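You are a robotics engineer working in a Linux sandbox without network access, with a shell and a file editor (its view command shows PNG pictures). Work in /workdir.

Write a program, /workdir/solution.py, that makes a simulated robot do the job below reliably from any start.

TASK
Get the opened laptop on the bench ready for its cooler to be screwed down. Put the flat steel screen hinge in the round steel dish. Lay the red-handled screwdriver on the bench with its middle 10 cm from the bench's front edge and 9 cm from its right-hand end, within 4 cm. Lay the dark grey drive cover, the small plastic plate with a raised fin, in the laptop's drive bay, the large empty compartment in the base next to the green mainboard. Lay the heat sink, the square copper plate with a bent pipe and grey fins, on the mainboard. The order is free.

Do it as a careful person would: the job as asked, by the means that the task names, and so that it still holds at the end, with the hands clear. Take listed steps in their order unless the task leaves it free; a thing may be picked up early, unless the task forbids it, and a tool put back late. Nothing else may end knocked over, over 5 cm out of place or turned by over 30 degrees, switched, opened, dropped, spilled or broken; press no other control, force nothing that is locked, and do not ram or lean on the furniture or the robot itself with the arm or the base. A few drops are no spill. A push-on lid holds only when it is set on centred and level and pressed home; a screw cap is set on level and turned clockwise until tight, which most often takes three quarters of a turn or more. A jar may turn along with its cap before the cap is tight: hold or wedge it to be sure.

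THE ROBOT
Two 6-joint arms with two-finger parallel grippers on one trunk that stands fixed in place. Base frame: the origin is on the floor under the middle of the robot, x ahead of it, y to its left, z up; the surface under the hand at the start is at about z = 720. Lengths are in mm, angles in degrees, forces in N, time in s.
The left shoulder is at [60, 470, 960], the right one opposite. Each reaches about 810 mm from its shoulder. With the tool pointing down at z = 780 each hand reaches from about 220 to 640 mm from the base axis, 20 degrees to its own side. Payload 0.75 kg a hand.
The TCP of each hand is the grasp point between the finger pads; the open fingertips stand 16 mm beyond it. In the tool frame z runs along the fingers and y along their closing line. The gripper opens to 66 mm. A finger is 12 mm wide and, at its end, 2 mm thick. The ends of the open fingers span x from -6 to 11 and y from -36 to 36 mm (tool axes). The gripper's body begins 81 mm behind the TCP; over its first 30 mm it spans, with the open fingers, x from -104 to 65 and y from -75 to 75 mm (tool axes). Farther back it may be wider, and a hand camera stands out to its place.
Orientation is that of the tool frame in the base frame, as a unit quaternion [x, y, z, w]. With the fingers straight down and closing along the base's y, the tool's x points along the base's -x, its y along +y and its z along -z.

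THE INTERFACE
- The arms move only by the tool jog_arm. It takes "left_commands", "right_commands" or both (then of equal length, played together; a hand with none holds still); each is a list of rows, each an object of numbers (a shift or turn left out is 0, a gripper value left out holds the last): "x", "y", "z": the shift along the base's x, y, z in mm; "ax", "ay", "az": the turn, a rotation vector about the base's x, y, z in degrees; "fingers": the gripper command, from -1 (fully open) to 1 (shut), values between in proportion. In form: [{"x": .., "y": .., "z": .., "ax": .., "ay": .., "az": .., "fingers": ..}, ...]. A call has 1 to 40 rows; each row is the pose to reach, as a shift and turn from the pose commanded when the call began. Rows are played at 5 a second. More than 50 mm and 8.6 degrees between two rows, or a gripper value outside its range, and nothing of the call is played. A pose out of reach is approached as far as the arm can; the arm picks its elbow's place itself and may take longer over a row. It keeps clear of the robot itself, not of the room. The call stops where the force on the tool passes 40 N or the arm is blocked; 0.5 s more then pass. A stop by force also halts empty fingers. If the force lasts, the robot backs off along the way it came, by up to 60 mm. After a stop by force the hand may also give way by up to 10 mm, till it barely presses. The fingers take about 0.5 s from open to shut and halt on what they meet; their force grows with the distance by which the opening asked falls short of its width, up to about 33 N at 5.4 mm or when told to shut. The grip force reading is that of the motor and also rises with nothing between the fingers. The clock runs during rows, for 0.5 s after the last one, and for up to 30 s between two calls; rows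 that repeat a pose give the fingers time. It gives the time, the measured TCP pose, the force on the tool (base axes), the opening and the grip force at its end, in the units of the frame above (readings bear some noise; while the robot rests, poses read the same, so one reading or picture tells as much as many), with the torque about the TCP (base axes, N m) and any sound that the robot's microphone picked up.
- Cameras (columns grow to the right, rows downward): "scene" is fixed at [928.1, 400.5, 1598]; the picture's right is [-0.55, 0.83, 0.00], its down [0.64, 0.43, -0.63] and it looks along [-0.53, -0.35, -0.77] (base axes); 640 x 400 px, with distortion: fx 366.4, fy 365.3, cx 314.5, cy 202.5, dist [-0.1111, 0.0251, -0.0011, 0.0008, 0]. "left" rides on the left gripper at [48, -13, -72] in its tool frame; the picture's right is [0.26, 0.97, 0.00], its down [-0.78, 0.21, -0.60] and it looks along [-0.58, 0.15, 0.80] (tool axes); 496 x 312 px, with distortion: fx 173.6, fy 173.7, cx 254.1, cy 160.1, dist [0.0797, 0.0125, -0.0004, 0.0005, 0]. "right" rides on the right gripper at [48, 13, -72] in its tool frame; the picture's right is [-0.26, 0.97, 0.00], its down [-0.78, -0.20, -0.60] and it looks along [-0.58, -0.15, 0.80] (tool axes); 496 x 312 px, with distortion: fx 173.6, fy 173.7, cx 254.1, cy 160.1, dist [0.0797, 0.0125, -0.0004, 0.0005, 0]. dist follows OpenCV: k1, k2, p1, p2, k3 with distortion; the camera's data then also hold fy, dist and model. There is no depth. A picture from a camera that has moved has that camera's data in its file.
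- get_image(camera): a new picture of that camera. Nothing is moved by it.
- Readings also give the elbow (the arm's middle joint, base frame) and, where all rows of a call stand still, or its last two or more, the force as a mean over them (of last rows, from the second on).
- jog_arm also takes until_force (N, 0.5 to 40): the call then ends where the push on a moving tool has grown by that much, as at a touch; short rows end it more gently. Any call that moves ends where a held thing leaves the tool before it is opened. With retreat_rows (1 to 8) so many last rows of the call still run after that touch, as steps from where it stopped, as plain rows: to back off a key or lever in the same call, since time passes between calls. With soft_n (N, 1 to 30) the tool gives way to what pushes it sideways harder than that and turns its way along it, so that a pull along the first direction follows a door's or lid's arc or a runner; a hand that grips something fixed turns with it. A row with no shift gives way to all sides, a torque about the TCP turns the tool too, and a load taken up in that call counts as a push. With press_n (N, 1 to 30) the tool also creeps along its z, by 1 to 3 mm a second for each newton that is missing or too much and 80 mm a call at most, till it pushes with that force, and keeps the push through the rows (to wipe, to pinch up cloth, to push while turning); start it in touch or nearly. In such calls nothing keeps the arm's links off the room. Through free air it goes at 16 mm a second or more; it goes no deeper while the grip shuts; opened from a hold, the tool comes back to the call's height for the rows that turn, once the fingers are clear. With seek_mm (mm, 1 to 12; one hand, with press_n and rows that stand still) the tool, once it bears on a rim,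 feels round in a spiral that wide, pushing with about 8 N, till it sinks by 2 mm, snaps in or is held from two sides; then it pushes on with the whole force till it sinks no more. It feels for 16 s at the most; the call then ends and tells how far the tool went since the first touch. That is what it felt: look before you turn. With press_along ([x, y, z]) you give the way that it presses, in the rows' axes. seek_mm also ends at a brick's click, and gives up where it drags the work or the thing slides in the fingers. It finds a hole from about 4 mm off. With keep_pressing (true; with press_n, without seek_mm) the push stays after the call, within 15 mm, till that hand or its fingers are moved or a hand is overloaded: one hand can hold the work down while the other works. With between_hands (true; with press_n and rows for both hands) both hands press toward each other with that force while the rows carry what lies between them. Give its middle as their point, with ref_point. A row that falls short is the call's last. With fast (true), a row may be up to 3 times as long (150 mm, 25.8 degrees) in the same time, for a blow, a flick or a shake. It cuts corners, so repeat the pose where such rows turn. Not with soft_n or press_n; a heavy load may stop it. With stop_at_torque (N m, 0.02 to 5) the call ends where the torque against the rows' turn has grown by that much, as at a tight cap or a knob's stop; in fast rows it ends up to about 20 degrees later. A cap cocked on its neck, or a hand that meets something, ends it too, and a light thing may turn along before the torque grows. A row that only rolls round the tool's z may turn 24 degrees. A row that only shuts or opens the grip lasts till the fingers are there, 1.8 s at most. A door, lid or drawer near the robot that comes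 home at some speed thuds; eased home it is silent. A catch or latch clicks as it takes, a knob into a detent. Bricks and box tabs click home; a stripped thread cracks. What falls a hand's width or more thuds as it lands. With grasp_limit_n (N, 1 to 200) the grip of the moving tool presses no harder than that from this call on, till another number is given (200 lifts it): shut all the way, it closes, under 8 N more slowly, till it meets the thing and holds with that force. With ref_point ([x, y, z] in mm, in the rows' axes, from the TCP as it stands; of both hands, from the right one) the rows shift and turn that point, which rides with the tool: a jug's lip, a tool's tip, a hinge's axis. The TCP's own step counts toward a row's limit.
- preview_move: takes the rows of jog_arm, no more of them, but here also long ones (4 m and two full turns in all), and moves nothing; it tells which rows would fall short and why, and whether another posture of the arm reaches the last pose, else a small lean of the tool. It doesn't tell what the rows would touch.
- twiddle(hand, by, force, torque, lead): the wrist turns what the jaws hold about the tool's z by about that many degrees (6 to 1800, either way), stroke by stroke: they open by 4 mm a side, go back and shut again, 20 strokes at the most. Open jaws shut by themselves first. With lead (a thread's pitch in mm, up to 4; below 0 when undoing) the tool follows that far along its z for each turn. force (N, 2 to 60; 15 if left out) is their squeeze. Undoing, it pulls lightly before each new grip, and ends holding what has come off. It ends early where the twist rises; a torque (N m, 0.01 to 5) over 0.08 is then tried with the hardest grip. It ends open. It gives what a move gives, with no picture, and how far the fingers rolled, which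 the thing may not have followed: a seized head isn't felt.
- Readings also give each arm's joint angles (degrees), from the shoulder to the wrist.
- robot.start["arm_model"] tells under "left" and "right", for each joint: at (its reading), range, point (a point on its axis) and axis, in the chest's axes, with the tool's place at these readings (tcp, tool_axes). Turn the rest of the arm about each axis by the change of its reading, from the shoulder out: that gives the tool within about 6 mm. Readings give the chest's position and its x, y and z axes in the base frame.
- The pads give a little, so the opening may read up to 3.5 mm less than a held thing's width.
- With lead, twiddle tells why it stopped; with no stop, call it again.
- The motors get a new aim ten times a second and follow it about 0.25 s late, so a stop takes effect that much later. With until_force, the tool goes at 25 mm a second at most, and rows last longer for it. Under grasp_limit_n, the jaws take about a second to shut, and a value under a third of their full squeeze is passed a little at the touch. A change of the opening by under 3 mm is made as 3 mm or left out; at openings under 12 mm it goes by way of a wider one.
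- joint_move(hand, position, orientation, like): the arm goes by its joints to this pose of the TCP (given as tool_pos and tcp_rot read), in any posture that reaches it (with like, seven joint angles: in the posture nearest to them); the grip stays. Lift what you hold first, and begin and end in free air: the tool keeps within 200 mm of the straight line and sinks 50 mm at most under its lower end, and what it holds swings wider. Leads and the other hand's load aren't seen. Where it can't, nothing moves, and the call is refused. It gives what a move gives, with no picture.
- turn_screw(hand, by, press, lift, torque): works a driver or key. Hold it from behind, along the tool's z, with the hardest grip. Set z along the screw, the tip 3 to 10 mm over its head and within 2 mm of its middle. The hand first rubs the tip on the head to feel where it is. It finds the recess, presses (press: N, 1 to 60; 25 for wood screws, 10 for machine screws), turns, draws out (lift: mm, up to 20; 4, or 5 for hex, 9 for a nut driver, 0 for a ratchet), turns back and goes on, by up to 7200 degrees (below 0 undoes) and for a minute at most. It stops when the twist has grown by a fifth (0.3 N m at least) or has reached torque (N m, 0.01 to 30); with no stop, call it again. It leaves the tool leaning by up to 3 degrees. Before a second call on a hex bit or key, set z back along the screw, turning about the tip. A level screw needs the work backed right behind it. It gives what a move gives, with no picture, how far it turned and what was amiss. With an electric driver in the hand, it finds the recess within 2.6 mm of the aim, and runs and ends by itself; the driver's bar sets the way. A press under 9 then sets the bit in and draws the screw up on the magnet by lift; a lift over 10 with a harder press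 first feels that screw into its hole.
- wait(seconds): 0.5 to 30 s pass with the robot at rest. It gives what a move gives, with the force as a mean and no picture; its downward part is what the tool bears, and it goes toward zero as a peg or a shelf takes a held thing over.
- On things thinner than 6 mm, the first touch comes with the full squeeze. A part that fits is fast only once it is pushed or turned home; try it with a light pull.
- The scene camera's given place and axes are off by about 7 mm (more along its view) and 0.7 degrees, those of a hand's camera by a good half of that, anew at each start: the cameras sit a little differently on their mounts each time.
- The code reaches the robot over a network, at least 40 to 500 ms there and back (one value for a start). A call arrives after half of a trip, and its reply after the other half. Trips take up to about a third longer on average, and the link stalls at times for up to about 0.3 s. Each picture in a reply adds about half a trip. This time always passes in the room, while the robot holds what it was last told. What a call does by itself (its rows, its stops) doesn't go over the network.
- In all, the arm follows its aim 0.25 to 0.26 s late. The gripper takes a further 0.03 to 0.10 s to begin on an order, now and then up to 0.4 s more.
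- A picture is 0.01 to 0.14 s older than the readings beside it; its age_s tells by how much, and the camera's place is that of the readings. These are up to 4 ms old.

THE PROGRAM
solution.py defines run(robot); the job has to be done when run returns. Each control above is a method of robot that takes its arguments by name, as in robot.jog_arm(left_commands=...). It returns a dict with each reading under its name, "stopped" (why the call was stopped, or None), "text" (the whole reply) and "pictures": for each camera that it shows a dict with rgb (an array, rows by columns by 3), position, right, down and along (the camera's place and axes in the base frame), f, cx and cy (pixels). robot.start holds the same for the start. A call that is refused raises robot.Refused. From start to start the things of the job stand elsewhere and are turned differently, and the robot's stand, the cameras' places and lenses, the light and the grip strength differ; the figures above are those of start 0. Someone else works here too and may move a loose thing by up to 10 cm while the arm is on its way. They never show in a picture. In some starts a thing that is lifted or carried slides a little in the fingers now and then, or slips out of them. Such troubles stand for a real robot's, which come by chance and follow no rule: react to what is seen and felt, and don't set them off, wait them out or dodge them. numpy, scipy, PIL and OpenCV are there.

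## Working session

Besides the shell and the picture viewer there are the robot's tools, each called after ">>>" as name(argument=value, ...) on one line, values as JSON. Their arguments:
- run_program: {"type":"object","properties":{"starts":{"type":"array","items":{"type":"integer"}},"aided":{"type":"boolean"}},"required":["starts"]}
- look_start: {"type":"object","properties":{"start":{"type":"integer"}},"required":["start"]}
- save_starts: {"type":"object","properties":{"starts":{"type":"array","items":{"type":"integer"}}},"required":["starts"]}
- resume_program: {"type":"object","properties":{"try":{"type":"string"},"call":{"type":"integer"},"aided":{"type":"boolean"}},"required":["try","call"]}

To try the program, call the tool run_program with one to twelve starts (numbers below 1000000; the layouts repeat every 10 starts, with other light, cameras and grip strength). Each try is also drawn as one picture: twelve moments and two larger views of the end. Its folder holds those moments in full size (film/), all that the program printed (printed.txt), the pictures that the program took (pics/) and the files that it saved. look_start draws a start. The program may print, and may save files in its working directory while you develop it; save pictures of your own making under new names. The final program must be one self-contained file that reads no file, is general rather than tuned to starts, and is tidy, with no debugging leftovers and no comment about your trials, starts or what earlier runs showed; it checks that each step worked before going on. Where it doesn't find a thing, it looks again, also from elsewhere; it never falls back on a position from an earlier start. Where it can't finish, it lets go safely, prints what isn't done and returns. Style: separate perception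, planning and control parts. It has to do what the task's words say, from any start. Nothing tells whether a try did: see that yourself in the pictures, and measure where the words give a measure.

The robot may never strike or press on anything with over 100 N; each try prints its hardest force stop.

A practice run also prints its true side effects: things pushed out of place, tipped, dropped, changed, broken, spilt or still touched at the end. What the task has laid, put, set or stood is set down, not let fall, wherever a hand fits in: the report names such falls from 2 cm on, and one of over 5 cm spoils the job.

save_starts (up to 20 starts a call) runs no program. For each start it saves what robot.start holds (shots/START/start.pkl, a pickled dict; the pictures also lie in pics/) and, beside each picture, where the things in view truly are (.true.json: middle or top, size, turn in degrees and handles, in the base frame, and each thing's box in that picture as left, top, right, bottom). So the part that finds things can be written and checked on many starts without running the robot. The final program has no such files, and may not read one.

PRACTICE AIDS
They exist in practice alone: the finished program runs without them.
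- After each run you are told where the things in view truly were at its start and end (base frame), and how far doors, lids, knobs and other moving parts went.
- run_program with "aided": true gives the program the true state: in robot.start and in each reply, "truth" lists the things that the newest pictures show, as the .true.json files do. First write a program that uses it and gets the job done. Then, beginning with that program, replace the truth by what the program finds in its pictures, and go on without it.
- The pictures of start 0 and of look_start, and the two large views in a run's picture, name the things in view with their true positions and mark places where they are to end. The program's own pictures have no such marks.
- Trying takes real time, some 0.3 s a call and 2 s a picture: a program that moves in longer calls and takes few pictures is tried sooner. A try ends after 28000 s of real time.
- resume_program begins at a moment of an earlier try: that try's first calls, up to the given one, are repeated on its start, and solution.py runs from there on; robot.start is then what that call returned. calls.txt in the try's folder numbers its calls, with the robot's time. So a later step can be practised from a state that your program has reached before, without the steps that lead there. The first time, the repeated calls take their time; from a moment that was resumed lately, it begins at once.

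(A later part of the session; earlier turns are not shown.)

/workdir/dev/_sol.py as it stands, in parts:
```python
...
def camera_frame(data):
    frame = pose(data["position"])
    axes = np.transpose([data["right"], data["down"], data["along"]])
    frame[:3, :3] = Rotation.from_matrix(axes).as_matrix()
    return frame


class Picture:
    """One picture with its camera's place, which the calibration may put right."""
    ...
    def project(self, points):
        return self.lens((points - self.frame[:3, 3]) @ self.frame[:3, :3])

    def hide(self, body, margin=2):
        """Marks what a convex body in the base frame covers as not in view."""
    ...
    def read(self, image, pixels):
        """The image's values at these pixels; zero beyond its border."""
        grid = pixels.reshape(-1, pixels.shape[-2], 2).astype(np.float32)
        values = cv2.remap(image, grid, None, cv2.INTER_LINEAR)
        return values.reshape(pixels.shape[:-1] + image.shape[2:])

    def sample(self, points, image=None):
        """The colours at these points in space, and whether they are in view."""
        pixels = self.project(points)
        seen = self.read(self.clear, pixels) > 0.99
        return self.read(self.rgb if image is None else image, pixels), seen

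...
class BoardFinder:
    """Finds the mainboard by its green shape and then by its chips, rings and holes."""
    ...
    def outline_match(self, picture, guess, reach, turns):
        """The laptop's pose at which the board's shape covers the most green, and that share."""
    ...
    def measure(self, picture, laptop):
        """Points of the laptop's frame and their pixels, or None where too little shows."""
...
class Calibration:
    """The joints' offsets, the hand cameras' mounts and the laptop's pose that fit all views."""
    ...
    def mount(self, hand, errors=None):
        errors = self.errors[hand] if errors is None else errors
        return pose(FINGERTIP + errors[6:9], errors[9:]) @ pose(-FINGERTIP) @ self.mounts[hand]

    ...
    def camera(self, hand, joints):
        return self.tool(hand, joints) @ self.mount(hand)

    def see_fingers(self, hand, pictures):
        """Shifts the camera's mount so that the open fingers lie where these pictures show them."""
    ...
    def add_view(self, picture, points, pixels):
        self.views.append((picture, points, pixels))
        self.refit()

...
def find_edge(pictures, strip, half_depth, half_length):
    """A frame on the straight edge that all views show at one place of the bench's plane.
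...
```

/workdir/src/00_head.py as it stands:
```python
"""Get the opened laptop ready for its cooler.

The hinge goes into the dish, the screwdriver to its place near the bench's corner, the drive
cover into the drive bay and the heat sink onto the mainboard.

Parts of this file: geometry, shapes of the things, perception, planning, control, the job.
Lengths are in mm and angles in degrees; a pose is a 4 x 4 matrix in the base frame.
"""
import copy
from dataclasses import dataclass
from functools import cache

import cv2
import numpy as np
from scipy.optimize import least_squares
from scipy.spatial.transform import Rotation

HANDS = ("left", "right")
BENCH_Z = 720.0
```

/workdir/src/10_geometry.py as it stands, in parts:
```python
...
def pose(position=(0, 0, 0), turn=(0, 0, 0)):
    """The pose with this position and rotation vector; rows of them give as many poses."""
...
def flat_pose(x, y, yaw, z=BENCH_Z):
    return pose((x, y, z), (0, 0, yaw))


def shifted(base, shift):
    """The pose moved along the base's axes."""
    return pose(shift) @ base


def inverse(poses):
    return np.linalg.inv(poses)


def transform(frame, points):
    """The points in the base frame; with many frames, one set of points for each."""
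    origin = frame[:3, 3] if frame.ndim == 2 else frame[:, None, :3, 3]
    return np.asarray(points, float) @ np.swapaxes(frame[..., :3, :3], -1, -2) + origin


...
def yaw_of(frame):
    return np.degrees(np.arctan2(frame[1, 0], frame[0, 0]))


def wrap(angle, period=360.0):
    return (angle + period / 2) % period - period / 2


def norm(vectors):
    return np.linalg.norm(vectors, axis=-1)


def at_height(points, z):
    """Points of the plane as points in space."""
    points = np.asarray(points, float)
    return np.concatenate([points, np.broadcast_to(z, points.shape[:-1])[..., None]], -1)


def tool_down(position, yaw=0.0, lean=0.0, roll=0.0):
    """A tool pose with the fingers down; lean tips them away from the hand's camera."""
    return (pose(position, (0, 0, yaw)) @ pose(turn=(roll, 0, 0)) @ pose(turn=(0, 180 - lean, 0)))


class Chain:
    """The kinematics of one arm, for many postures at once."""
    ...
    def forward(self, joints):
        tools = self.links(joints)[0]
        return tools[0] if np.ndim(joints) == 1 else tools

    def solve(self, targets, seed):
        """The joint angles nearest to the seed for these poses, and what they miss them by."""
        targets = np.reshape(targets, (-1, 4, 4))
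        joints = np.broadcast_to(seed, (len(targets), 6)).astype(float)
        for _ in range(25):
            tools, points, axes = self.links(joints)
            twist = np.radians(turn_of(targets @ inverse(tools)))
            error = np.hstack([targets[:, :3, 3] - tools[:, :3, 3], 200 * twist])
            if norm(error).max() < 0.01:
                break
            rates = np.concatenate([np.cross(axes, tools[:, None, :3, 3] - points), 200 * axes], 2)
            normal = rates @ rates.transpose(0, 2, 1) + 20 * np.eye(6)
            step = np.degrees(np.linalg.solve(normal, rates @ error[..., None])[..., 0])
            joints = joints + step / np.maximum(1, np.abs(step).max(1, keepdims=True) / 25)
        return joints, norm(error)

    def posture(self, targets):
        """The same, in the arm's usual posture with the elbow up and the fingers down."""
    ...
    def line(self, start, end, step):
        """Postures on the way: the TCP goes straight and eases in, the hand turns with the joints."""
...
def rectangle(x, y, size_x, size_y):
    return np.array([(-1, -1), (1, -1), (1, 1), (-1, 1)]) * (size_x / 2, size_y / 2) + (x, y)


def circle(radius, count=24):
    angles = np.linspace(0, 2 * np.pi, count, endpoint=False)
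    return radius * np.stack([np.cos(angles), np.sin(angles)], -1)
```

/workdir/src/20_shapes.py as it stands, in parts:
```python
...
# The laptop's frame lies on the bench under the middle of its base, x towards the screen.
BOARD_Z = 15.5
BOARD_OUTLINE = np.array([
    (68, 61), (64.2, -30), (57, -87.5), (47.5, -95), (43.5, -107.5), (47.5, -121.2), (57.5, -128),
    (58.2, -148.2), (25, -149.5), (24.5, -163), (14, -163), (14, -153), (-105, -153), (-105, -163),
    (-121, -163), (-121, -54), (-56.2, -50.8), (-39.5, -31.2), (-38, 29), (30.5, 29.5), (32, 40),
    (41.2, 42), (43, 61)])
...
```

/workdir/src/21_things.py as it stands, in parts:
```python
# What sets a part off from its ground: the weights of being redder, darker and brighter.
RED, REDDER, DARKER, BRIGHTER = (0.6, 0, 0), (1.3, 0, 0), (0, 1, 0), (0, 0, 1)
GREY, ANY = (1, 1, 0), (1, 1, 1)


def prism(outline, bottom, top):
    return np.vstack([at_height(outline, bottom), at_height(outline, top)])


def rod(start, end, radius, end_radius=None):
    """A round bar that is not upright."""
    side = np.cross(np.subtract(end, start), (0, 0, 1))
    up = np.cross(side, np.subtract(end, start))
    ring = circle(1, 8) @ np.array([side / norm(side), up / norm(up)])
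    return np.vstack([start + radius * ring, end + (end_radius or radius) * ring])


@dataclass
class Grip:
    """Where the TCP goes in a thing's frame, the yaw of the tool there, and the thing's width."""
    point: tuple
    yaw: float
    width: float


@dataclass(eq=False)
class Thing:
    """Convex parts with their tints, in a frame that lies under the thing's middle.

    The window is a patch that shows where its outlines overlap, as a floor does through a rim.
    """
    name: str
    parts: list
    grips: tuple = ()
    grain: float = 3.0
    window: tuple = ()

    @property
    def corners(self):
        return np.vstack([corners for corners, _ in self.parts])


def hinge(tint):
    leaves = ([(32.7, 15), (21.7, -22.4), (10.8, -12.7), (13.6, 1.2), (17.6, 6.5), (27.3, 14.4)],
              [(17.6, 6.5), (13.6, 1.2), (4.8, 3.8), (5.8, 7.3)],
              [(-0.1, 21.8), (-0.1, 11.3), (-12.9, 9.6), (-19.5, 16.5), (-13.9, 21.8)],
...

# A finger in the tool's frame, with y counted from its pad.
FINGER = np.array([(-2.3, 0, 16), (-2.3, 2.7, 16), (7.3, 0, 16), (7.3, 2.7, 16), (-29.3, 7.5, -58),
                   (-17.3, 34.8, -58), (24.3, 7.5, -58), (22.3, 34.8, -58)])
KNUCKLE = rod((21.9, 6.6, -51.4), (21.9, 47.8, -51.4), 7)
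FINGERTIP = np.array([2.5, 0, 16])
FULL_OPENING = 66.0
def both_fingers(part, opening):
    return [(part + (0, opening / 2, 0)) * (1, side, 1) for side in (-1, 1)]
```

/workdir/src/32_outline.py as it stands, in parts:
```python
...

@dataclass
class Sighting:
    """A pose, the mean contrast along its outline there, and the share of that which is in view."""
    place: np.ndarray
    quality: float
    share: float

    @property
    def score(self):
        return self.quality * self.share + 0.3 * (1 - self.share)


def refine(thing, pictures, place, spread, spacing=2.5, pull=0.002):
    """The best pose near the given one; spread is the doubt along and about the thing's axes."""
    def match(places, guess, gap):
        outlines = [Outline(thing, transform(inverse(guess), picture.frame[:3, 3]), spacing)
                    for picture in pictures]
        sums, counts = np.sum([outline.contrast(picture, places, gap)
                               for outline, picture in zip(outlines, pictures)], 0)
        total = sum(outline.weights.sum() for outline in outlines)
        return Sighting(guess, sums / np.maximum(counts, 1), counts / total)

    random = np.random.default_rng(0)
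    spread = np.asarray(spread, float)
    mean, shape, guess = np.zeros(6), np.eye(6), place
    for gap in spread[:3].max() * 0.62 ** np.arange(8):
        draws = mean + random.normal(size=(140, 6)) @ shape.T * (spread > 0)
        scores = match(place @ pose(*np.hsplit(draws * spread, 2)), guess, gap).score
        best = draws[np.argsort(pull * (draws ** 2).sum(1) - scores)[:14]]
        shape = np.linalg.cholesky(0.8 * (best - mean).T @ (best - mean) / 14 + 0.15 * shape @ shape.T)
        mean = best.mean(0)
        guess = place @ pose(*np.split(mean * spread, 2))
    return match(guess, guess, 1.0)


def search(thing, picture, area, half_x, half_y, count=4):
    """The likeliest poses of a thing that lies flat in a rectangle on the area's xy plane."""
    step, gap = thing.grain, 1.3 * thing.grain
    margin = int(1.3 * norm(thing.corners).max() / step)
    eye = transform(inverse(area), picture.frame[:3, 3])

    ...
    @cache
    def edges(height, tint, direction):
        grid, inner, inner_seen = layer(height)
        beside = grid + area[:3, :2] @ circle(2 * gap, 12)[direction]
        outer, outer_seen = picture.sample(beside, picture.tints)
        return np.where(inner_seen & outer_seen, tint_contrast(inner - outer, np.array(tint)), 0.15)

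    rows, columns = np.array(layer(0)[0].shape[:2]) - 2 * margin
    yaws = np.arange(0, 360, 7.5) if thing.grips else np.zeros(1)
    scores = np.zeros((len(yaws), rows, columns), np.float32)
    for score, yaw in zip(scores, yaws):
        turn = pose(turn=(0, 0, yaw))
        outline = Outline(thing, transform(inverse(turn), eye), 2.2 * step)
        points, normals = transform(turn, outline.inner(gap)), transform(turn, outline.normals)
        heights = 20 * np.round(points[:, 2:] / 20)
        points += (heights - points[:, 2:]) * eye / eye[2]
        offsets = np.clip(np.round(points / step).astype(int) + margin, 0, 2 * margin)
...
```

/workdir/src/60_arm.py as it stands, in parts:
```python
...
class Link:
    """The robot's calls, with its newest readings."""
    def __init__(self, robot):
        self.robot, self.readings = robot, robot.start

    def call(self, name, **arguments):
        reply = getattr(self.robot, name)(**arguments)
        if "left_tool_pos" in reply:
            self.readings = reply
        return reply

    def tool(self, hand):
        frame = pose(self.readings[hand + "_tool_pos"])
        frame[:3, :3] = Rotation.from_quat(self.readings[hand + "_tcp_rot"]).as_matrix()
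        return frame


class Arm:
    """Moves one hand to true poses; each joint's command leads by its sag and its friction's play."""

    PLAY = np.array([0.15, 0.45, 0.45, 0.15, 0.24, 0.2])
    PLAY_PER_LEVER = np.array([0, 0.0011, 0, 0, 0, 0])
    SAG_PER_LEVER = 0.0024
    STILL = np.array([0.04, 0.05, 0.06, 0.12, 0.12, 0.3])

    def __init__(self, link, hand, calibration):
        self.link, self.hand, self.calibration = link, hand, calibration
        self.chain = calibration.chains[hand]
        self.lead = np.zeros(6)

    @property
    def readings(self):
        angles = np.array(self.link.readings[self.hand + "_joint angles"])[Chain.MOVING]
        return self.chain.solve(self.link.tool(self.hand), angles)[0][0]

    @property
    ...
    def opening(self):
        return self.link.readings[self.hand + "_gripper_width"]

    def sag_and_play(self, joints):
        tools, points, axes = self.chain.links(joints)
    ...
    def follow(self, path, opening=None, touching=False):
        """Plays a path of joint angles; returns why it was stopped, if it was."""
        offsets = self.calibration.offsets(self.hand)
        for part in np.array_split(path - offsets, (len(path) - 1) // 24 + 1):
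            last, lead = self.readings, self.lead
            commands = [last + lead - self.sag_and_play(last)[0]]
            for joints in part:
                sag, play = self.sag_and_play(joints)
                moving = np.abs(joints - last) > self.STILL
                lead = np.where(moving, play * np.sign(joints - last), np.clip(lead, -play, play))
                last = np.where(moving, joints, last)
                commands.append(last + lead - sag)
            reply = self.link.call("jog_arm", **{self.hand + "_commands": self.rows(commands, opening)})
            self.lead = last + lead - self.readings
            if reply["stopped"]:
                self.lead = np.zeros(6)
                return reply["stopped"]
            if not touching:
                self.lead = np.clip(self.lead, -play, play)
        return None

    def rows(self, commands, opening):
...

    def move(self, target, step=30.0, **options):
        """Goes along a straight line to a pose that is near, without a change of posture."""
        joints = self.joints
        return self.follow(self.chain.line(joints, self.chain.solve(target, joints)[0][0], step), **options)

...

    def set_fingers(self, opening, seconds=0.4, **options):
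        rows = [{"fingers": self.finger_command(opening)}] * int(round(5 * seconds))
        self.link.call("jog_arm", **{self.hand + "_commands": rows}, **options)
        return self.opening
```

```bash
cd /workdir; python3 - <<'EOF'
s=open('src/10_geometry.py').read()
s=s.replace('''    def solve(self, targets, seed):
        """The joint angles nearest to the seed for these poses, and what they miss them by."""
''','''    def solve(self, targets, seed, free=np.ones(6, bool), lever=200.0):
        """The joint angles nearest to the seed for these poses, and what they miss them by.

        Only the free joints move; a turn counts as much as the shift it makes at the lever's end.
        """
''').replace("tools[:, :3, 3], 200 * twist])","tools[:, :3, 3], lever * twist])").replace('''            rates = np.concatenate([np.cross(axes, tools[:, None, :3, 3] - points), 200 * axes], 2)
''','''            rates = np.concatenate([np.cross(axes, tools[:, None, :3, 3] - points), lever * axes], 2)
            rates *= free[:, None]
''')
s=s.replace('''def inverse(poses):''','''def raised(base, height):
    return shifted(base, (0, 0, height))


def levelled(frame, z):
    """The pose laid flat at this height."""
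    return flat_pose(*frame[:2, 3], yaw_of(frame), z)


def apart(first, second):
    """How far two poses are from each other, seen from above."""
    return norm(first[..., :2, 3] - second[..., :2, 3])


def tilt_of(frame):
    return np.degrees(np.arccos(np.clip(frame[2, 2], -1, 1)))


def inverse(poses):''')
s=s.rstrip()+'''


def prism(outline, bottom, top):
    return np.vstack([at_height(outline, bottom), at_height(outline, top)])


def rod(start, end, radius, end_radius=None):
    """A round bar that is not upright."""
    side = np.cross(np.subtract(end, start), (0, 0, 1))
    up = np.cross(side, np.subtract(end, start))
    ring = circle(1, 8) @ np.array([side / norm(side), up / norm(up)])
    return np.vstack([start + radius * ring, end + (end_radius or radius) * ring])


@dataclass
class Block:
    """A box about its frame's origin, with its sides pushed out by the rounding."""
    frame: np.ndarray
    size: tuple
    rounding: float = 0.0

    def on(self, base):
        return Block(base @ self.frame, self.size, self.rounding)

    @property
    def corners(self):
        x, y, z = self.size
        return transform(self.frame, prism(rectangle(0, 0, x, y), -z / 2, z / 2))

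    def beside(self, points):
        """The distance from the sides alone; below zero over, under or in the block."""
        beyond = np.abs(transform(inverse(self.frame), points)[..., :2]) - np.divide(self.size[:2], 2)
        return norm(np.maximum(beyond, 0)) + np.minimum(beyond.max(-1), 0) - self.rounding

    def distance(self, points):
        flat = self.beside(points)
        up = np.abs((points - self.frame[:3, 3]) @ self.frame[:3, 2]) - self.size[2] / 2
        return np.hypot(np.maximum(flat, 0), np.maximum(up, 0)) + np.minimum(np.maximum(flat, up), 0)


'''
open('src/10_geometry.py','w').write(s)

s=open('src/20_shapes.py').read()
s=s.replace('''BOARD_Z = 15.5
''','''LAPTOP_BASE = Block(pose((0, 0, 12)), (251, 340, 24))
LAPTOP_LID = Block(pose((190, 0, 110), (0, 34, 0)), (14, 344, 228))
BAY = Block(pose((-18, 98, 13)), (96, 116, 20))
BOARD_Z, BAY_Z = 15.5, 3.0
''')
s=s.rstrip()+'''

# The bench's frame lies at its front right corner; behind its front strip it is not free.
BENCH_FIXTURES = (Block(pose((381, 16, 90)), (40, 40, 180)), Block(pose((383, 881, 90)), (40, 40, 180)),
                  Block(pose((545, 745, 35)), (310, 290, 70)))
ROBOT_SLAB = Block(pose((0, 0, 813)), (370, 1220, 42))

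'''
open('src/20_shapes.py','w').write(s)

s=open('src/21_things.py').read()
a=s.index('def prism'); b=s.index('@dataclass\nclass Grip')
s=s[:a]+s[b:]
a=s.index('@dataclass\nclass Grip'); b=s.index('# A finger in the tool')
s=s[:a]+'''@dataclass
class Grip:
    """Where the fingertips go in a thing's frame, the tool's yaw, and the thing's width there."""
    point: tuple
    yaw: float
    width: float
    roll: float = 5.0


@dataclass(eq=False)
class Thing:
    """Convex parts with their tints, in a frame that lies under the thing's middle.

    A match of its outline counts from the quality "sure" on; grain is the step of a search.
    The window is a patch that shows where its outlines overlap, as a floor does through a rim.
    """
    name: str
    parts: list
    grips: tuple = ()
    sure: float = 0.5
    grain: float = 3.0
    window: tuple = ()
    is_round: bool = False

    @cached_property
    def corners(self):
        return np.vstack([corners for corners, _ in self.parts])

    @cached_property
    def block(self):
        low, high = self.corners.min(0), self.corners.max(0)
        if self.is_round:
            return Block(pose((low + high) / 2), (0, 0, high[2]), high[0])
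        return Block(pose((low + high) / 2), tuple(high - low))


def hinge():
    steel = (1.3, 0.7, 0.7)
    leaves = ([(32.7, 15), (21.7, -22.4), (10.8, -12.7), (13.6, 1.2), (17.6, 6.5), (27.3, 14.4)],
              [(17.6, 6.5), (13.6, 1.2), (4.8, 3.8), (5.8, 7.3)],
              [(-0.1, 21.8), (-0.1, 11.3), (-12.9, 9.6), (-19.5, 16.5), (-13.9, 21.8)],
              [(-12.9, 9.6), (-14.8, -1.8), (-25.8, -1.8), (-27.9, 8.5), (-19.5, 16.5)],
              [(-19.5, 16.5), (-21, 8.5), (-32.9, 8.5), (-32.9, 16.5)])
    parts = [(prism(leaf, 0.5, 1.7), steel) for leaf in leaves]
    parts += [(rod((2.8, 22.2, 3.6), (2.8, 12, 3.6), 3.1), GREY),
              (rod((2.8, 12, 3.6), (2.8, 4.1, 3.6), 1.8), steel)]
    return Thing("hinge", parts, (Grip((2, 13.1, -1.5), 0, 18.3),), sure=0.5, grain=1.5)


def drive_cover():
    foot, flange = rectangle(-8.8, -31, 81.3, 3), rectangle(6, -28.3, 88, 8.5)
    parts = [(prism(rectangle(-8.8, 0, 81.3, 65), 0, 2.5), DARKER),
             (np.vstack([at_height(foot, 0), prism(flange, 23, 26)]), DARKER)]
    return Thing("drive cover", parts, (Grip((-3, -28.3, 11), 0, 8.5),), sure=0.6)


def heat_sink():
    bends = at_height([(-9, -34), (21, -33.5), (34, -31), (42, -25.5), (46.5, -15), (48.5, 3)], 3.5)
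    parts = [(prism(rectangle(-31.5, -34.5, 45, 45), 0, 5), REDDER),
             (prism(rectangle(49, 30, 28, 54), 0, 12), GREY)]
    parts += [(rod(start, end, 3.2), REDDER) for start, end in zip(bends, bends[1:])]
    return Thing("heat sink", parts, (Grip((49, 14, 1.5), 90, 28),))


def screwdriver():
    sections = [(0.5, 6), (6, 7.5), (18, 5.3), (32, 9.3), (66, 9.3), (73, 5)]
    parts = [(rod((x0, 0, 9.3), (x1, 0, 9.3), r0, r1), RED)
             for (x0, r0), (x1, r1) in zip(sections, sections[1:])]
    parts.append((rod((-72, 0, 8), (0.5, 0, 9), 2), DARKER))
    return Thing("screwdriver", parts, (Grip((40, 0, 2), 0, 18, roll=15),))


DISH_FLOOR = 14.5


def screw_dish():
    def ring(radius, z):
        return at_height(circle(radius, 36), z)

    bowl = np.vstack([ring(52, 0), ring(65, DISH_FLOOR), ring(74.5, 42)])
    window = [(ring(62.5, DISH_FLOOR), BRIGHTER), (ring(70, 42), BRIGHTER)]
    grips = tuple(Grip((x, y, 31), np.degrees(np.arctan2(y, x)) + 90, 5) for x, y in circle(71, 12))
    return Thing("dish", [(bowl, DARKER)], grips, sure=0.4, window=window, is_round=True)


HINGE, COVER, SINK, SCREWDRIVER, DISH = hinge(), drive_cover(), heat_sink(), screwdriver(), screw_dish()

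'''+s[b:]
s=s.replace("(0, 1, 0), (0, 0, 1)\nGREY, ANY = (1, 1, 0), (1, 1, 1)","(0, 1, 0), (0, 0, 1.5)\nGREY = (1, 1, 0)")
s=s.rstrip()+'''


def hand_balls(opening):
    """Balls that cover the hand: their middles in the tool's frame, and their radii."""
    side = opening / 2
    paired = np.array([(2.5, side + 2, 11, 5.5), (1.5, side + 5, 0, 9), (1, side + 9, -14, 13),
                       (0, side + 14, -32, 19), (-2, side + 22, -55, 27), (-1, 20, -87, 33),
                       (-1, 55, -87, 33), (50, 13, -80, 21)])
    single = [(-60, 0, -115, 32), (-92, 0, -115, 32), (0, 0, -125, 36), (0, 0, -165, 36), (0, 0, -205, 40)]
    balls = np.vstack([paired, paired * (1, -1, 1, 1), single])
    return balls[:, :3], balls[:, 3]


'''
open('src/21_things.py','w').write(s)
s=open('src/32_outline.py').read()
s=s.replace("yaws = np.arange(0, 360, 7.5) if thing.grips else np.zeros(1)","yaws = np.zeros(1) if thing.is_round else np.arange(0, 360, 7.5)")
open('src/32_outline.py','w').write(s)
s=open('src/00_head.py').read()
s=s.replace("import cache","import cache, cached_property")
open('src/00_head.py','w').write(s)
EOF
cat > src/22_room.py <<'EOF'
class Room:
    """Where the laptop, the bench and the loose things are, as far as that is known."""

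    def __init__(self, laptop):
        self.laptop, self.bench, self.places = laptop, None, {}

    def ground(self, point, thing=None):
        """What a thing with its middle over this point lies on, and that surface's height."""
        point = at_height(point[:2], BENCH_Z)
        if thing is not DISH and DISH in self.places and norm(self.places[DISH][:2, 3] - point[:2]) < 60:
            return DISH, BENCH_Z + DISH_FLOOR
        if LAPTOP_BASE.on(self.laptop).beside(point) < 0:
            return "base", BENCH_Z + (BAY_Z if BAY.on(self.laptop).beside(point) < 0 else BOARD_Z)
        return "bench", BENCH_Z

    def tall_blocks(self):
        fixtures = [] if self.bench is None else [block.on(self.bench) for block in BENCH_FIXTURES]
        return [ROBOT_SLAB, LAPTOP_LID.on(self.laptop), *fixtures]

    def distance(self, points, without=()):
        """How far points are from all that stands in the room, but for what is named."""
        low = {thing: thing.block.on(place) for thing, place in self.places.items()}
        low["base"] = LAPTOP_BASE.on(self.laptop)
        blocks = self.tall_blocks() + [block for key, block in low.items() if key not in without]
        return np.min([block.distance(points) for block in blocks], 0)


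EOF
cat > src/35_eyes.py <<'EOF'
# ======================================================================================
# Perception: what the job asks of the cameras
# ======================================================================================

class Eyes:
    """Takes pictures with their cameras' places put right, and finds things in them."""

    def __init__(self, link, chains):
        self.link, self.board = link, BoardFinder()
        self.given_mounts = {hand: inverse(link.tool(hand)) @ camera_frame(link.start["pictures"][hand])
                             for hand in HANDS}
        self.calibration = Calibration(chains, self.given_mounts, None)
        self.room = Room(None)
        self.scene_laptop = None

    def take(self, camera):
        return self.link.call("get_image", camera=camera)["pictures"][camera]

    def find_laptop(self, data):
        """Finds the laptop roughly in a picture of the scene camera; tells whether it did."""
        place, share = self.board.outline_match(
            Picture(data), flat_pose(450, 50, 0), 300, np.arange(-24, 25, 2))
        self.scene_laptop = self.room.laptop = self.calibration.laptop = place
        return share > 0.35

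    def scene_picture(self):
        picture = Picture(self.take("scene"))
        picture.frame = self.calibration.laptop @ inverse(self.scene_laptop) @ picture.frame
        picture.hide(LAPTOP_LID.on(self.room.laptop).corners, 0)
        return picture

    def hand_picture(self, hand):
        data = self.take(hand)
        tool = camera_frame(data) @ inverse(self.given_mounts[hand])
        joints = self.calibration.chains[hand].solve(tool, self.link.joints(hand))[0][0]
        return self.place_picture(Picture(data, hand, joints))

    def place_picture(self, picture):
        """Gives a hand's picture its calibrated place and masks the fingers."""
        picture.frame = self.calibration.camera(picture.hand, picture.joints)
        picture.clear[:] = 1
        self.hide_fingers(picture, self.calibration.tool(picture.hand, picture.joints),
                          self.link.opening(picture.hand))
        return picture

    @staticmethod
    def hide_fingers(picture, tool, opening):
        for part in both_fingers(FINGER, opening) + both_fingers(KNUCKLE, opening):
            picture.hide(transform(tool, part))

    def field_of_view(self, hand):
        """A picture in the tool's frame that tells what the hand's camera sees past open fingers."""
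        picture = Picture(self.link.start["pictures"][hand])
        picture.frame = self.calibration.mount(hand)
        self.hide_fingers(picture, np.eye(4), FULL_OPENING)
        return picture

    def calibrate(self, pictures):
        """Learns from the newest of a hand's views of the mainboard; tells whether it showed."""
        picture = pictures[-1]
        if len(pictures) <= 3:
            self.calibration.see_fingers(picture.hand, pictures)
        landmarks = self.board.measure(self.place_picture(picture), self.calibration.laptop)
        if landmarks is not None:
            self.calibration.add_view(picture, *landmarks)
            self.room.laptop = self.calibration.laptop
        return landmarks is not None

    def follow_laptop(self, picture):
        """Brings the laptop's place up to date where the mainboard shows."""
        first = self.room.laptop
        landmarks = self.board.measure(picture, first)
        if landmarks is not None:
            def misses(change):
                points = transform(first @ flat_pose(*change, 0), landmarks[0])
                return (picture.project(points) - landmarks[1]).ravel()

            self.room.laptop = first @ flat_pose(*least_squares(misses, np.zeros(3)).x, 0)

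    def find_bench(self, pictures):
        """Finds the bench's front right corner; tells whether both edges were clear."""
        laptop = self.calibration.laptop
        front, front_score = find_edge(pictures, laptop @ pose((-260, -300, 0)), 128, 300)
        end, end_score = find_edge(pictures, laptop @ flat_pose(0, -500, 90, 0), 300, 170)
        if min(front_score, end_score) < 0.35:
            return False
        along = np.linalg.solve(np.c_[front[:2, 1], -end[:2, 1]], end[:2, 3] - front[:2, 3])[0]
        self.room.bench = front @ pose((0, along, 0))
        return True

    def candidates(self, thing, picture, centre, reach):
        """Sightings of a thing that lies flat within reach of a point, the best first."""
        height = self.room.ground(centre, thing)[1]
        spread = (thing.grain, thing.grain, 0, 0, 0, 0 if thing.is_round else 4)
        found = []
        for place in search(thing, picture, flat_pose(*centre[:2], 0, height), reach, reach):
            ray = place[:3, 3] - picture.frame[:3, 3]
            place = shifted(place, ray / ray[2] * (self.room.ground(place[:3, 3], thing)[1] - height))
            found.append(refine(thing, [picture], place, spread))
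        found = [sighting for sighting in found if sighting.quality > thing.sure and sighting.share > 0.25]
        return sorted(found, key=lambda sighting: -sighting.score)

    def find(self, thing, picture, centre, reach=130):
        """Notes and returns the place of a thing near a point, or None."""
        found = self.candidates(thing, picture, centre, reach)
        if not found:
            return None
        self.room.places[thing] = found[0].place
        return found[0].place

    def guesses(self, thing, picture):
        """Places in a picture of the scene camera where the thing may be, the best first."""
        bare = copy.copy(picture)
        bare.clear = picture.clear.copy()
        bare.hide(LAPTOP_BASE.on(self.room.laptop).corners, 0)
        found = [sighting for y in (-350, 350) for sighting in
                 self.candidates(thing, bare, transform(self.room.laptop, (30, y, 0)), 200)]
        return [sighting.place for sighting in sorted(found, key=lambda sighting: -sighting.score)]


EOF
cat > src/50_plan.py <<'EOF'
# ======================================================================================
# Planning: poses and ways of one arm
# ======================================================================================

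class Trouble(Exception):
    """A step that did not work out; the job looks again and tries anew."""


@dataclass
class Plan:
    """A way to move a thing: the tool's pose in the thing's frame, and the thing's goal."""
    hand: str
    grip: Grip
    hold: np.ndarray
    goal: np.ndarray
    cost: float


class Planner:
    """Chooses poses and ways that one arm reaches with ease and that keep clear of the room."""

    EASY_LOW = np.array([-150, -95, 40, -70, 20, -163])
    EASY_HIGH = np.array([150, 60, 150, 70, 116, 163])
    SIGHT_LINE = np.array([-0.22, 0, 1]) / np.hypot(0.22, 1)
    BARRED = 1000.0

    def __init__(self, hand, chain, room, field_of_view):
        self.hand, self.chain, self.room, self.field_of_view = hand, chain, room, field_of_view

    def clearance(self, tools, opening, without=(), load=None):
        """How far the hand and the points of its load stay from the room, for each pose."""
        middles, radii = hand_balls(opening)
        if load is not None:
            middles, radii = np.vstack([middles, load]), np.r_[radii, np.zeros(len(load))]
        return (self.room.distance(transform(tools, middles), without) - radii).min(-1)

    def postures(self, tools, opening, wanted, without=()):
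        """Joint angles for these poses, and a cost for strain and for less room than wanted."""
        joints, misses = self.chain.posture(tools)
        strain = np.maximum(self.EASY_LOW - joints, joints - self.EASY_HIGH).max(1).clip(0)
        clearance = self.clearance(tools, opening, without)
        barred = (misses > 1) | (strain > 8) | (clearance < 0)
        return joints, 2 * strain + 25 * (1 - clearance / wanted).clip(0) ** 2 + self.BARRED * barred

    def hidden(self, tools, points):
        """The share of these points that the hand's camera would not see."""
        return 1 - self.field_of_view.sample(transform(inverse(tools), points))[1].mean(-1)

    def view(self, start, points, distance, yaw=None, lean=10):
        """A posture from which the camera sees these points from about this far."""
        yaws, leans, rolls = (grid.ravel() for grid in np.meshgrid(
            np.arange(-165, 181, 15), (-10, 0, 10, 20, 35), (-25, -12, 0, 12, 25)))
        tools = np.array([tool_down((0, 0, 0), *angles) for angles in zip(yaws, leans, rolls)])
        middle = (points.min(0) + points.max(0)) / 2
        eye = self.field_of_view.frame[:3, 3]
        tools[:, :3, 3] = middle - tools[:, :3, :3] @ (eye + distance * self.SIGHT_LINE)
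        joints, costs = self.postures(tools, FULL_OPENING, 50)
        sight = np.linspace(middle, transform(tools, [eye])[:, 0], 12, axis=1)
        screened = np.min([block.distance(sight).min(1) for block in self.room.tall_blocks()], 0) < 5
        costs += 40 * self.hidden(tools, points) + 40 * screened + 0.3 * np.hypot(leans - lean, rolls)
        costs += 0.05 * np.abs(joints - start).max(1) if yaw is None else 0.3 * np.abs(wrap(yaws - yaw))
        if costs.min() >= self.BARRED:
            raise Trouble(f"the {self.hand} hand has no place to look from")
        return joints[np.argmin(costs)]

    def grasp(self, thing, place, goals, start):
        """The easiest plan to move a thing to one of the goals, which come with their costs."""
        choices = [(grip, flip, lean, roll) for grip in thing.grips for flip in (0, 180)
                   for lean in (-16, -8, 0, 8, 16, 24) for roll in (-grip.roll, 0, grip.roll)]
        holds = np.array([tool_down(grip.point, grip.yaw + flip, lean, roll) @ pose(-FINGERTIP)
                          for grip, flip, lean, roll in choices])
        opening = thing.grips[0].width + 2 * FINGER_GAP
        under = self.room.ground(place[:3, 3], thing)[0]
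        taking, costs = self.postures(place @ holds, opening, 25, (thing, under))
        costs += [0.15 * abs(lean) + 3 * abs(roll) / grip.roll for grip, _, lean, roll in choices]
        costs += 8 * self.hidden(raised(place @ holds, HOVER), transform(place, thing.corners))
        costs += 0.01 * np.abs(taking - start).max(1)
        usable = np.argsort(costs)[:36]
        best = None
        for goal, goal_cost in goals:
            under = self.room.ground(goal[:3, 3], thing)[0]
            laying, total = self.postures(goal @ holds[usable], opening - FINGER_GAP, 25, (thing, under))
            total += costs[usable] + goal_cost + 0.02 * np.abs(laying - taking[usable]).max(1)
            index = usable[np.argmin(total)]
            if best is None or total.min() < best.cost:
                best = Plan(self.hand, choices[index][0], holds[index], goal, total.min())
        return best

    def route(self, start, end, opening, without=(), load=None):
        """The joint path to a posture: straight if that is clear, else higher or drawn back."""
        ends = self.chain.forward([start, end])
        wanted = min(20, self.clearance(ends, opening, without, load).min() - 2)
        best = (0, None)
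        for stations in self.detours(start, end, ends):
            path = np.vstack([self.chain.line(*leg, 35) for leg in zip(stations, stations[1:])])
            fine = np.linspace(np.vstack([start, path[:-1]]), path, 4)[1:].reshape(-1, 6)
            if np.maximum(self.chain.limits[:, 0] + 2 - fine, fine + 2 - self.chain.limits[:, 1]).max() > 0:
                continue
            clearance = self.clearance(self.chain.forward(fine), opening, without, load).min()
            if clearance >= wanted:
                return path
            best = max(best, (clearance, path), key=lambda pair: pair[0])
        if best[1] is None:
            raise Trouble(f"the {self.hand} hand has no clear way")
        return best[1]

    def detours(self, start, end, ends):
        """Lists of postures from the start to the end, the shortest first."""
        yield [start, end]
        front = self.room.laptop[0, 3]
        heights = ends[:, 2, 3]
        for rise, limit in ((0, np.inf), (25, np.inf), (0, front), (25, front - 50), (90, np.inf),
                            (90, front - 50), (220, front)):
            middles = ends.copy()
            middles[:, 2, 3] = np.maximum(heights, min(heights.max(), heights.min() + 120) + rise)
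            middles[:, 0, 3] = np.minimum(ends[:, 0, 3], limit)
            joints, misses = self.chain.solve(middles, np.array([start, end]))
            if misses.max() < 1:
                moved = norm(middles[:, :3, 3] - ends[:, :3, 3]) > 3
                yield [start, *joints[moved], end]


EOF
cat > src/51_tasks.py <<'EOF'
# ======================================================================================
# Planning: where the things are to go
# ======================================================================================

class Task:
    """One thing to move: its goals with their costs, and the test of its final place."""

    thing, wording, needs, is_dragged = None, "", (), False

    def __init__(self, room):
        self.room = room


class HingeIntoDish(Task):
    thing, wording, needs = HINGE, "the hinge is not in the dish", (DISH,)

    def goals(self):
        return [(self.room.places[DISH] @ flat_pose(0, 0, yaw, DISH_FLOOR), 0) for yaw in range(0, 360, 30)]

    def is_done(self, place):
        return apart(place, self.room.places[DISH]) < 45


class CoverIntoBay(Task):
    thing, wording = COVER, "the drive cover is not in the drive bay"

    def goals(self):
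        # Off the middle, so that the finger outside the fin has room.
        return [(self.room.laptop @ flat_pose(*BAY.frame[:2, 3], yaw, BAY_Z) @ pose((4, 6, 0)), 0)
                for yaw in (90, -90)]

    def is_done(self, place):
        plate = transform(place, COVER.parts[0][0])
        return BAY.on(self.room.laptop).beside(plate).max() < 2


class SinkOntoBoard(Task):
    thing, wording = SINK, "the heat sink is not on the mainboard"

    def goals(self):
        # The plate goes over the socket and the fins onto the bare strip of board beside it.
        plate = SINK.parts[0][0].mean(0) * (1, 1, 0)
        return [(self.room.laptop @ flat_pose(-18, -112, yaw, BOARD_Z) @ pose(-plate), abs(yaw - 48))
                for yaw in (43, 48, 53)]

    def is_done(self, place):
        plate, fins = (transform(inverse(self.room.laptop) @ place, corners.mean(0))
                       for corners, _ in SINK.parts[:2])
        board = BOARD_OUTLINE.astype(np.float32)
        return min(cv2.pointPolygonTest(board, tuple(point[:2]), True) for point in (plate, fins)) > 5


class ScrewdriverToCorner(Task):
    thing, wording = SCREWDRIVER, "the screwdriver is not at its place"
    FROM_CORNER = (100, 90, 0)

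    @classmethod
    def spot(cls, room):
        return room.bench @ pose(cls.FROM_CORNER)

    def goals(self):
        shifts = [(0, 0)] + [shift for radius in (8, 16, 22, 28) for shift in circle(radius, 16)]
        places = self.spot(self.room) @ np.array(
            [flat_pose(*shift, yaw, 0) for shift in shifts for yaw in range(0, 360, 15)])
        axis = transform(places, at_height([(x, 0) for x in range(-72, 73, 12)], 40))
        radii = np.where(np.arange(-72, 73, 12) < 0, 2, 9)
        clearance = (self.room.distance(axis, (SCREWDRIVER,)) - radii).min(1)
        inside_edges = transform(inverse(self.room.bench), axis)[..., :2].min((1, 2))
        costs = (apart(places, self.spot(self.room)) / 7) ** 2
        costs += 2 * (12 - clearance).clip(0) + (15 - inside_edges).clip(0)
        costs[(clearance < 3) | (inside_edges < 0)] = np.inf
        chosen = [turn + 24 * shift for turn in range(24) for shift in np.argsort(costs[turn::24])[:3]]
        return [(places[index], costs[index]) for index in chosen if np.isfinite(costs[index])]

    def is_done(self, place):
        return apart(place, self.spot(self.room)) < 34 and place[2, 3] < BENCH_Z + 5


class DishAside(Task):
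    """Where the dish stands on the screwdriver's place, it is slid off by less than 5 cm."""

    thing, wording, is_dragged = DISH, "the dish is in the screwdriver's way", True
    ROOM_NEEDED, FARTHEST = 78.0, 40.0

    @cached_property
    def goal(self):
        away = self.room.places[DISH][:3, 3] - ScrewdriverToCorner.spot(self.room)[:3, 3]
        length = np.clip(self.ROOM_NEEDED - norm(away), 0, self.FARTHEST)
        return shifted(self.room.places[DISH], length * away / max(norm(away), 1e-6))

    def goals(self):
        return [(self.goal, 0)]

    def is_done(self, place):
        return apart(place, self.goal) < 5


EOF
python3 - <<'EOF'
s=open('/workdir/src/00_head.py').read()
s=s.replace("BENCH_Z = 720.0\n","BENCH_Z = 720.0\nHOVER = 50.0  # how high over its grasp or goal the hand stops to look\nFINGER_GAP = 9.0  # the room on each side of a thing between the fingers that go round it\n")
open('/workdir/src/00_head.py','w').write(s)
s=open('/workdir/src/60_arm.py').read()
s=s.replace("self.robot, self.readings = robot, robot.start","self.robot, self.start, self.readings = robot, robot.start, robot.start")
s=s.replace('''        return frame


class Arm''','''        return frame

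    def joints(self, hand):
        return np.array(self.readings[hand + "_joint angles"])[Chain.MOVING]

    def opening(self, hand):
        return self.readings[hand + "_gripper_width"]


class Arm''')
s=s.replace('''        angles = np.array(self.link.readings[self.hand + "_joint angles"])[Chain.MOVING]
        return self.chain.solve(self.link.tool(self.hand), angles)[0][0]
''','''        return self.link.joints(self.hand)
''')
s=s.replace('''        return self.link.readings[self.hand + "_gripper_width"]

    def sag''','''        return self.link.opening(self.hand)

    def sag''')
s=s.replace('''    STILL = np.array([0.04, 0.05, 0.06, 0.12, 0.12, 0.3])
''','''    STILL = np.array([0.04, 0.05, 0.06, 0.12, 0.12, 0.3])
    LEAST_REVERSAL = np.array([0, 0.5, 1.5, 0, 0, 0])
''')
s=s.replace('''        """Plays a path of joint angles; returns why it was stopped, if it was."""''','''        """Plays a path of joint angles."""''')
s=s.replace('''                return reply["stopped"]
''','''                raise Trouble(f"the {self.hand} hand was stopped: {reply['stopped']}")
''').replace('''                self.lead = np.clip(self.lead, -play, play)
        return None
''','''                self.lead = np.clip(self.lead, -play, play)
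''')
a=s.index('    def move(self'); b=s.index('    def set_fingers')
s=s[:a]+'''    def move(self, target, step=15.0, **options):
        """Goes along a straight line to a pose that is near.

        Shoulder and elbow jump when they turn back, so the wrist does such small steps for them.
        """
        start = self.joints
        end = self.chain.solve(target, start)[0][0]
        free = ((end - start) * self.lead >= 0) | (np.abs(end - start) >= self.LEAST_REVERSAL)
        if free.all():
            path = self.chain.line(start, end, step)
        else:
            ends, misses = self.chain.solve(target, start, free, lever=30)
            end = ends[0] if misses[0] < 1.2 else end
            path = np.linspace(start, end, len(self.chain.line(start, end, step)) + 1)[1:]
        self.follow(path, **options)

    def miss(self, target):
        """Where the fingertips are, from where they would be at this pose."""
        return transform(self.tool, FINGERTIP) - transform(target, FINGERTIP)

'''+s[b:]
open('/workdir/src/60_arm.py','w').write(s)
EOF
cat > src/70_job.py <<'EOF'
# ======================================================================================
# The job
# ======================================================================================

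class Job:
    """Looks, moves one thing, and looks again, until each thing is seen at its place."""

    ATTEMPTS = 6
    # Views of the mainboard: the point in the laptop's frame, the distance, the yaw and the lean.
    BOARD_VIEWS = (((-30, -60), 250, 0, 0), ((-20, -50), 200, -50, 0), ((-30, -80), 180, 50, 20),
                   ((-10, -20), 220, 20, -10), ((-50, -90), 160, -20, 10), ((0, -40), 190, -85, 10),
                   ((-40, -70), 200, 85, 10), ((-10, -60), 170, 0, 35), ((-30, -60), 230, -35, 20))
    CORNER_VIEWS = (((-110, -330), 300, 0), ((-60, -440), 280, -60), ((-130, -440), 240, 50),
                    ((-40, -520), 330, 20), ((-170, -380), 260, -90), ((0, -420), 250, 90))

    def __init__(self, robot):
        self.link = Link(robot)
        start = robot.start
        chains = {hand: Chain(start["arm_model"][hand], start["chest position"]) for hand in HANDS}
        self.eyes = Eyes(self.link, chains)
        self.room = self.eyes.room
        self.arms = {hand: Arm(self.link, hand, self.eyes.calibration) for hand in HANDS}
        self.planners = {hand: Planner(hand, chains[hand], self.room, self.eyes.field_of_view(hand))
                         for hand in HANDS}
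        self.parked = set()

    # ---- getting about

    def park(self, hand):
        if hand not in self.parked:
            chain = self.arms[hand].chain
            rest = tool_down(chain.points[0] * (0, 0.9, 0) + (350, 0, 1000))
            self.drive(hand, chain.posture(rest)[0][0])
            self.parked.add(hand)

    def drive(self, hand, joints, load=None, without=()):
        arm = self.arms[hand]
        if load is None:
            arm.follow(self.planners[hand].route(arm.joints, joints, FULL_OPENING), FULL_OPENING)
        else:
            arm.follow(self.planners[hand].route(arm.joints, joints, arm.opening, without, load))

    def go(self, hand, joints, **options):
        """Takes a hand to a posture, with the other one out of its way."""
        self.park(HANDS[hand == HANDS[0]])
        self.parked.discard(hand)
        self.drive(hand, joints, **options)

    def go_to(self, hand, tool, **options):
        self.go(hand, self.arms[hand].chain.posture(tool)[0][0], **options)

    def look(self, hand, points, distance, **options):
        points = np.atleast_2d(points)
        self.go(hand, self.planners[hand].view(self.arms[hand].joints, points, distance, **options))
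        return self.eyes.hand_picture(hand)

    def hand_for(self, point):
        """The hand on that side; over the laptop, the one that is already at work."""
        at_work = [hand for hand in HANDS if hand not in self.parked]
        side = transform(inverse(self.room.laptop), point)[1]
        if len(at_work) == 1 and abs(side) < 170:
            return at_work[0]
        return "left" if side > 0 else "right"

    # ---- getting to know the room

    def survey(self):
        if not self.eyes.find_laptop(self.link.start["pictures"]["scene"]):
            raise Trouble("the laptop is not found")
        for hand in HANDS:
            self.calibrate(hand)
        pictures = []
        for point, distance, yaw in self.CORNER_VIEWS:
            pictures.append(self.look("right", transform(self.room.laptop, (*point, 0)), distance, yaw=yaw))
            if len(pictures) >= 3 and self.eyes.find_bench(pictures):
                break
        scene = self.eyes.scene_picture()
        for thing in (DISH, SINK, COVER, SCREWDRIVER):
            for place in self.eyes.guesses(thing, scene)[:1]:
                self.room.places[thing] = place

    def calibrate(self, hand):
        pictures, good = [], 0
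        for point, distance, yaw, lean in self.BOARD_VIEWS:
            middle = transform(self.room.laptop, (*point, BOARD_Z))
            pictures.append(self.look(hand, middle, distance, yaw=yaw, lean=lean))
            good += self.eyes.calibrate(pictures)
            self.planners[hand].field_of_view = self.eyes.field_of_view(hand)
            if good == 6:
                return
        if good < 3:
            raise Trouble(f"the {hand} hand's camera does not make out the mainboard")

    def look_for(self, thing, place, distance=210):
        hand = self.hand_for(place[:3, 3])
        picture = self.look(hand, transform(place, thing.corners), distance)
        if self.room.ground(place[:3, 3])[0] == "base":
            self.eyes.follow_laptop(picture)
        return self.eyes.find(thing, picture, place[:3, 3])

    def leads(self, thing):
        """Places at which to look for a thing, the likeliest first."""
        if thing in self.room.places:
            yield self.room.places[thing]
        yield self.room.laptop @ pose((-50, -80, BOARD_Z))

    def locate(self, thing):
        for lead in self.leads(thing):
            place = self.look_for(thing, lead)
            if place is not None:
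                return place
        raise Trouble(f"the {thing.name} is not found")

    # ---- moving a thing

    def plan(self, task, place):
        goals = task.goals()
        plans = [planner.grasp(task.thing, place, goals, self.arms[hand].joints)
                 for hand, planner in self.planners.items()] if goals else []
        plans = [plan for plan in plans if plan.cost < Planner.BARRED]
        if not plans:
            raise Trouble(f"no hand can move the {task.thing.name}")
        return min(plans, key=lambda plan: plan.cost + 5 * (plan.hand in self.parked))

    def approach(self, task, place):
        """Brings a hand over the thing, and follows it if it has been moved meanwhile."""
        for _ in range(3):
            plan = self.plan(task, place)
            self.go_to(plan.hand, raised(place @ plan.hold, HOVER))
            seen = self.eyes.find(task.thing, self.eyes.hand_picture(plan.hand), place[:3, 3])
            if seen is not None and apart(seen, place) < 10 and abs(yaw_of(inverse(place) @ seen)) < 10:
                return plan, seen
            place = self.locate(task.thing)
        raise Trouble(f"the {task.thing.name} does not stay where it was seen")

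    def take(self, thing, plan, place):
        arm, tool = self.arms[plan.hand], place @ plan.hold
        arm.move(raised(tool, 15), opening=plan.grip.width + 2 * FINGER_GAP)
        arm.move(tool, 8, touching=True)
        self.note("take", miss=arm.miss(tool))
        if abs(arm.set_fingers(0, 0.8) - plan.grip.width + 1) > 5:
            raise Trouble(f"the fingers missed the {thing.name}")
        return inverse(place) @ arm.tool

    def carry(self, task, plan, place, hold):
        arm, thing = self.arms[plan.hand], task.thing
        grasp = arm.opening
        arm.move(raised(place @ hold, HOVER))
        self.note("lifted", picture=self.eyes.hand_picture(plan.hand), expected=arm.tool @ inverse(hold))
        load = transform(inverse(hold), thing.block.corners)
        self.go_to(plan.hand, raised(plan.goal @ hold, HOVER), load=load, without=(thing,))
        self.note("over goal", picture=self.eyes.hand_picture(plan.hand), expected=arm.tool @ inverse(hold))
        if abs(arm.opening - grasp) > 3:
            raise Trouble(f"the {thing.name} has slipped")
        arm.move(raised(plan.goal @ hold, 15))
        arm.move(raised(plan.goal @ hold, -1.5), 8, touching=True)
        self.note("laid", miss=arm.miss(plan.goal @ hold))

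    def drag(self, plan, place, hold):
        arm = self.arms[plan.hand]
        arm.move(plan.goal @ hold, 8, touching=True)
        self.note("dragged", miss=arm.miss(plan.goal @ hold))

    def let_go(self, hand):
        arm = self.arms[hand]
        arm.set_fingers(min(arm.opening + 14, FULL_OPENING), 0.8)
        arm.move(raised(arm.tool, HOVER))

    def move_thing(self, task, place):
        plan, place = self.approach(task, place)
        try:
            hold = self.take(task.thing, plan, place)
            if task.is_dragged:
                self.drag(plan, place, hold)
            else:
                self.carry(task, plan, place, hold)
            self.room.places[task.thing] = plan.goal
        finally:
            self.let_go(plan.hand)

    def do(self, task):
        """Works at a task till its thing is seen at its place; tells whether it is."""
        for attempt in range(self.ATTEMPTS + 1):
            try:
                for thing in task.needs:
                    if attempt == 0:
                        self.locate(thing)
                place = self.locate(task.thing)
                if task.is_done(place):
                    return True
                if attempt < self.ATTEMPTS:
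                    self.move_thing(task, place)
            except Trouble as trouble:
                print(f"{task.thing.name}: {trouble}")
        return False

    def note(self, *arguments, **options):
        pass

    def run(self):
        self.survey()
        tasks = [kind(self.room) for kind in
                 (DishAside, HingeIntoDish, ScrewdriverToCorner, SinkOntoBoard, CoverIntoBay)]
        undone = [task.wording for task in tasks if not self.do(task)]
        for hand in HANDS:
            self.park(hand)
        print("Not done: " + "; ".join(undone) if undone else "All four things are at their places.")


def run(robot):
    Job(robot).run()
EOF
cat > dev/dbg.py <<'EOF'


# ---- dev only
import pickle, time, traceback
np.set_printoptions(suppress=True, precision=1, linewidth=200)
LOG=[]; EV=[]; TRUTH={}
TN={'hinge':'steel screen hinge','drive cover':'grey drive cover','heat sink':'copper heat sink','screwdriver':'red screwdriver','dish':'screw dish'}
class Proxy:
    def __init__(s,r): s._r=r; s.start=r.start; LOG.append(dict(r.start))
    def __getattr__(s,name):
        f=getattr(s._r,name)
        if not callable(f) or isinstance(f,type): return f
        def g(**kw):
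            rep=f(**kw); d=dict(rep); d['call']=(name,kw); LOG.append(d)
            for t in d.get('truth') or []: TRUTH[t['name']]=(len(LOG)-1,t)
            return rep
        return g
def tr(thing):
    i,t=TRUTH.get(TN[thing.name],(None,None))
    if t is None: return ''
    return f" T{'' if i==len(LOG)-1 else '(old)'} {np.array(t['centre'])} y{t['yaw']+(90 if thing is HINGE else 0):.0f} t{t['tilt']} z{t['foot_top_z'][0]}"
def say(*a): print(f'[{len(LOG)-1}]',*a)
def fp(p): return 'None' if p is None else f'{p[:3,3]} y{yaw_of(p):.0f} t{tilt_of(p):.0f}'
def ev(kind,**k):
    if 'picture' in k:
        p=k.pop('picture'); k.update(frame=p.frame,hand=p.hand,joints=p.joints,pic=p.index,clear=np.packbits(p.clear>0.5))
    EV.append(dict(kind=kind,call=len(LOG)-1,**k))
def wrap_method(cls,name,after):
    f=getattr(cls,name)
    def g(self,*a,**k):
        r=f(self,*a,**k); after(self,r,*a,**k); return r
    setattr(cls,name,g)
def _hp(self,r,*a): r.index=len(LOG)-1
wrap_method(Eyes,'hand_picture',_hp); wrap_method(Eyes,'scene_picture',_hp)
def _cand(self,r,thing,picture,centre,reach,*a,**k):
    ev('cand',thing=thing.name,picture=picture,centre=centre,reach=reach,found=[(s.place,s.quality,s.share) for s in r],laptop=self.room.laptop,places={t.name:p for t,p in self.room.places.items()})
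    if picture.hand: say('find',thing.name,(fp(r[0].place)+f' q{r[0].quality:.2f} s{r[0].share:.2f}') if r else 'NONE',tr(thing))
wrap_method(Eyes,'candidates',_cand)
def _fb(self,r,pictures):
    for p in pictures: ev('bench',picture=p,laptop=self.room.laptop)
    say('bench',len(pictures),r and fp(inverse(self.room.laptop)@self.room.bench),'laptop',fp(self.room.laptop))
wrap_method(Eyes,'find_bench',_fb)
def _cal(self,r,pictures):
    if not r: say('no board',pictures[-1].hand,len(pictures))
wrap_method(Eyes,'calibrate',_cal)
def _plan(self,r,task,place):
    z=r.hold[:3,2]; say('plan',task.thing.name,r.hand,f'cost {r.cost:.1f} lean {np.degrees(np.arcsin(-r.hold[2,0])):.0f} roll {np.degrees(np.arcsin(r.hold[2,1])):.0f} goal',fp(inverse(self.room.laptop)@r.goal))
    self.thing=task.thing; self.hand=r.hand
wrap_method(Job,'plan',_plan)
def note(self,what,**k):
    s=f'open {self.arms[self.hand].opening}'
    if 'miss' in k: s+=f" miss {k['miss']} f {self.link.readings[self.hand+'_contact_force']}"
    if 'expected' in k: s+=f" exp {fp(k['expected'])}"+tr(self.thing)
    say(what,s); ev(what,thing=self.thing.name,opening=self.arms[self.hand].opening,laptop=self.room.laptop,**k)
Job.note=note
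_run=run
def run(robot):
    t0=time.process_time()
    try: _run(Proxy(robot))
    except Exception: traceback.print_exc(); print(traceback.format_exc())
    finally:
        print('calls',len(LOG),'pics',sum('pictures' in d and bool(d['pictures']) for d in LOG),'cpu',round(time.process_time()-t0))
        pickle.dump((LOG,EV),open('log.pkl','wb'))
EOF
cd dev; python3 build.py dbg.py; python3 -c "
import lib; print('ok')"
```

```text
ok
```

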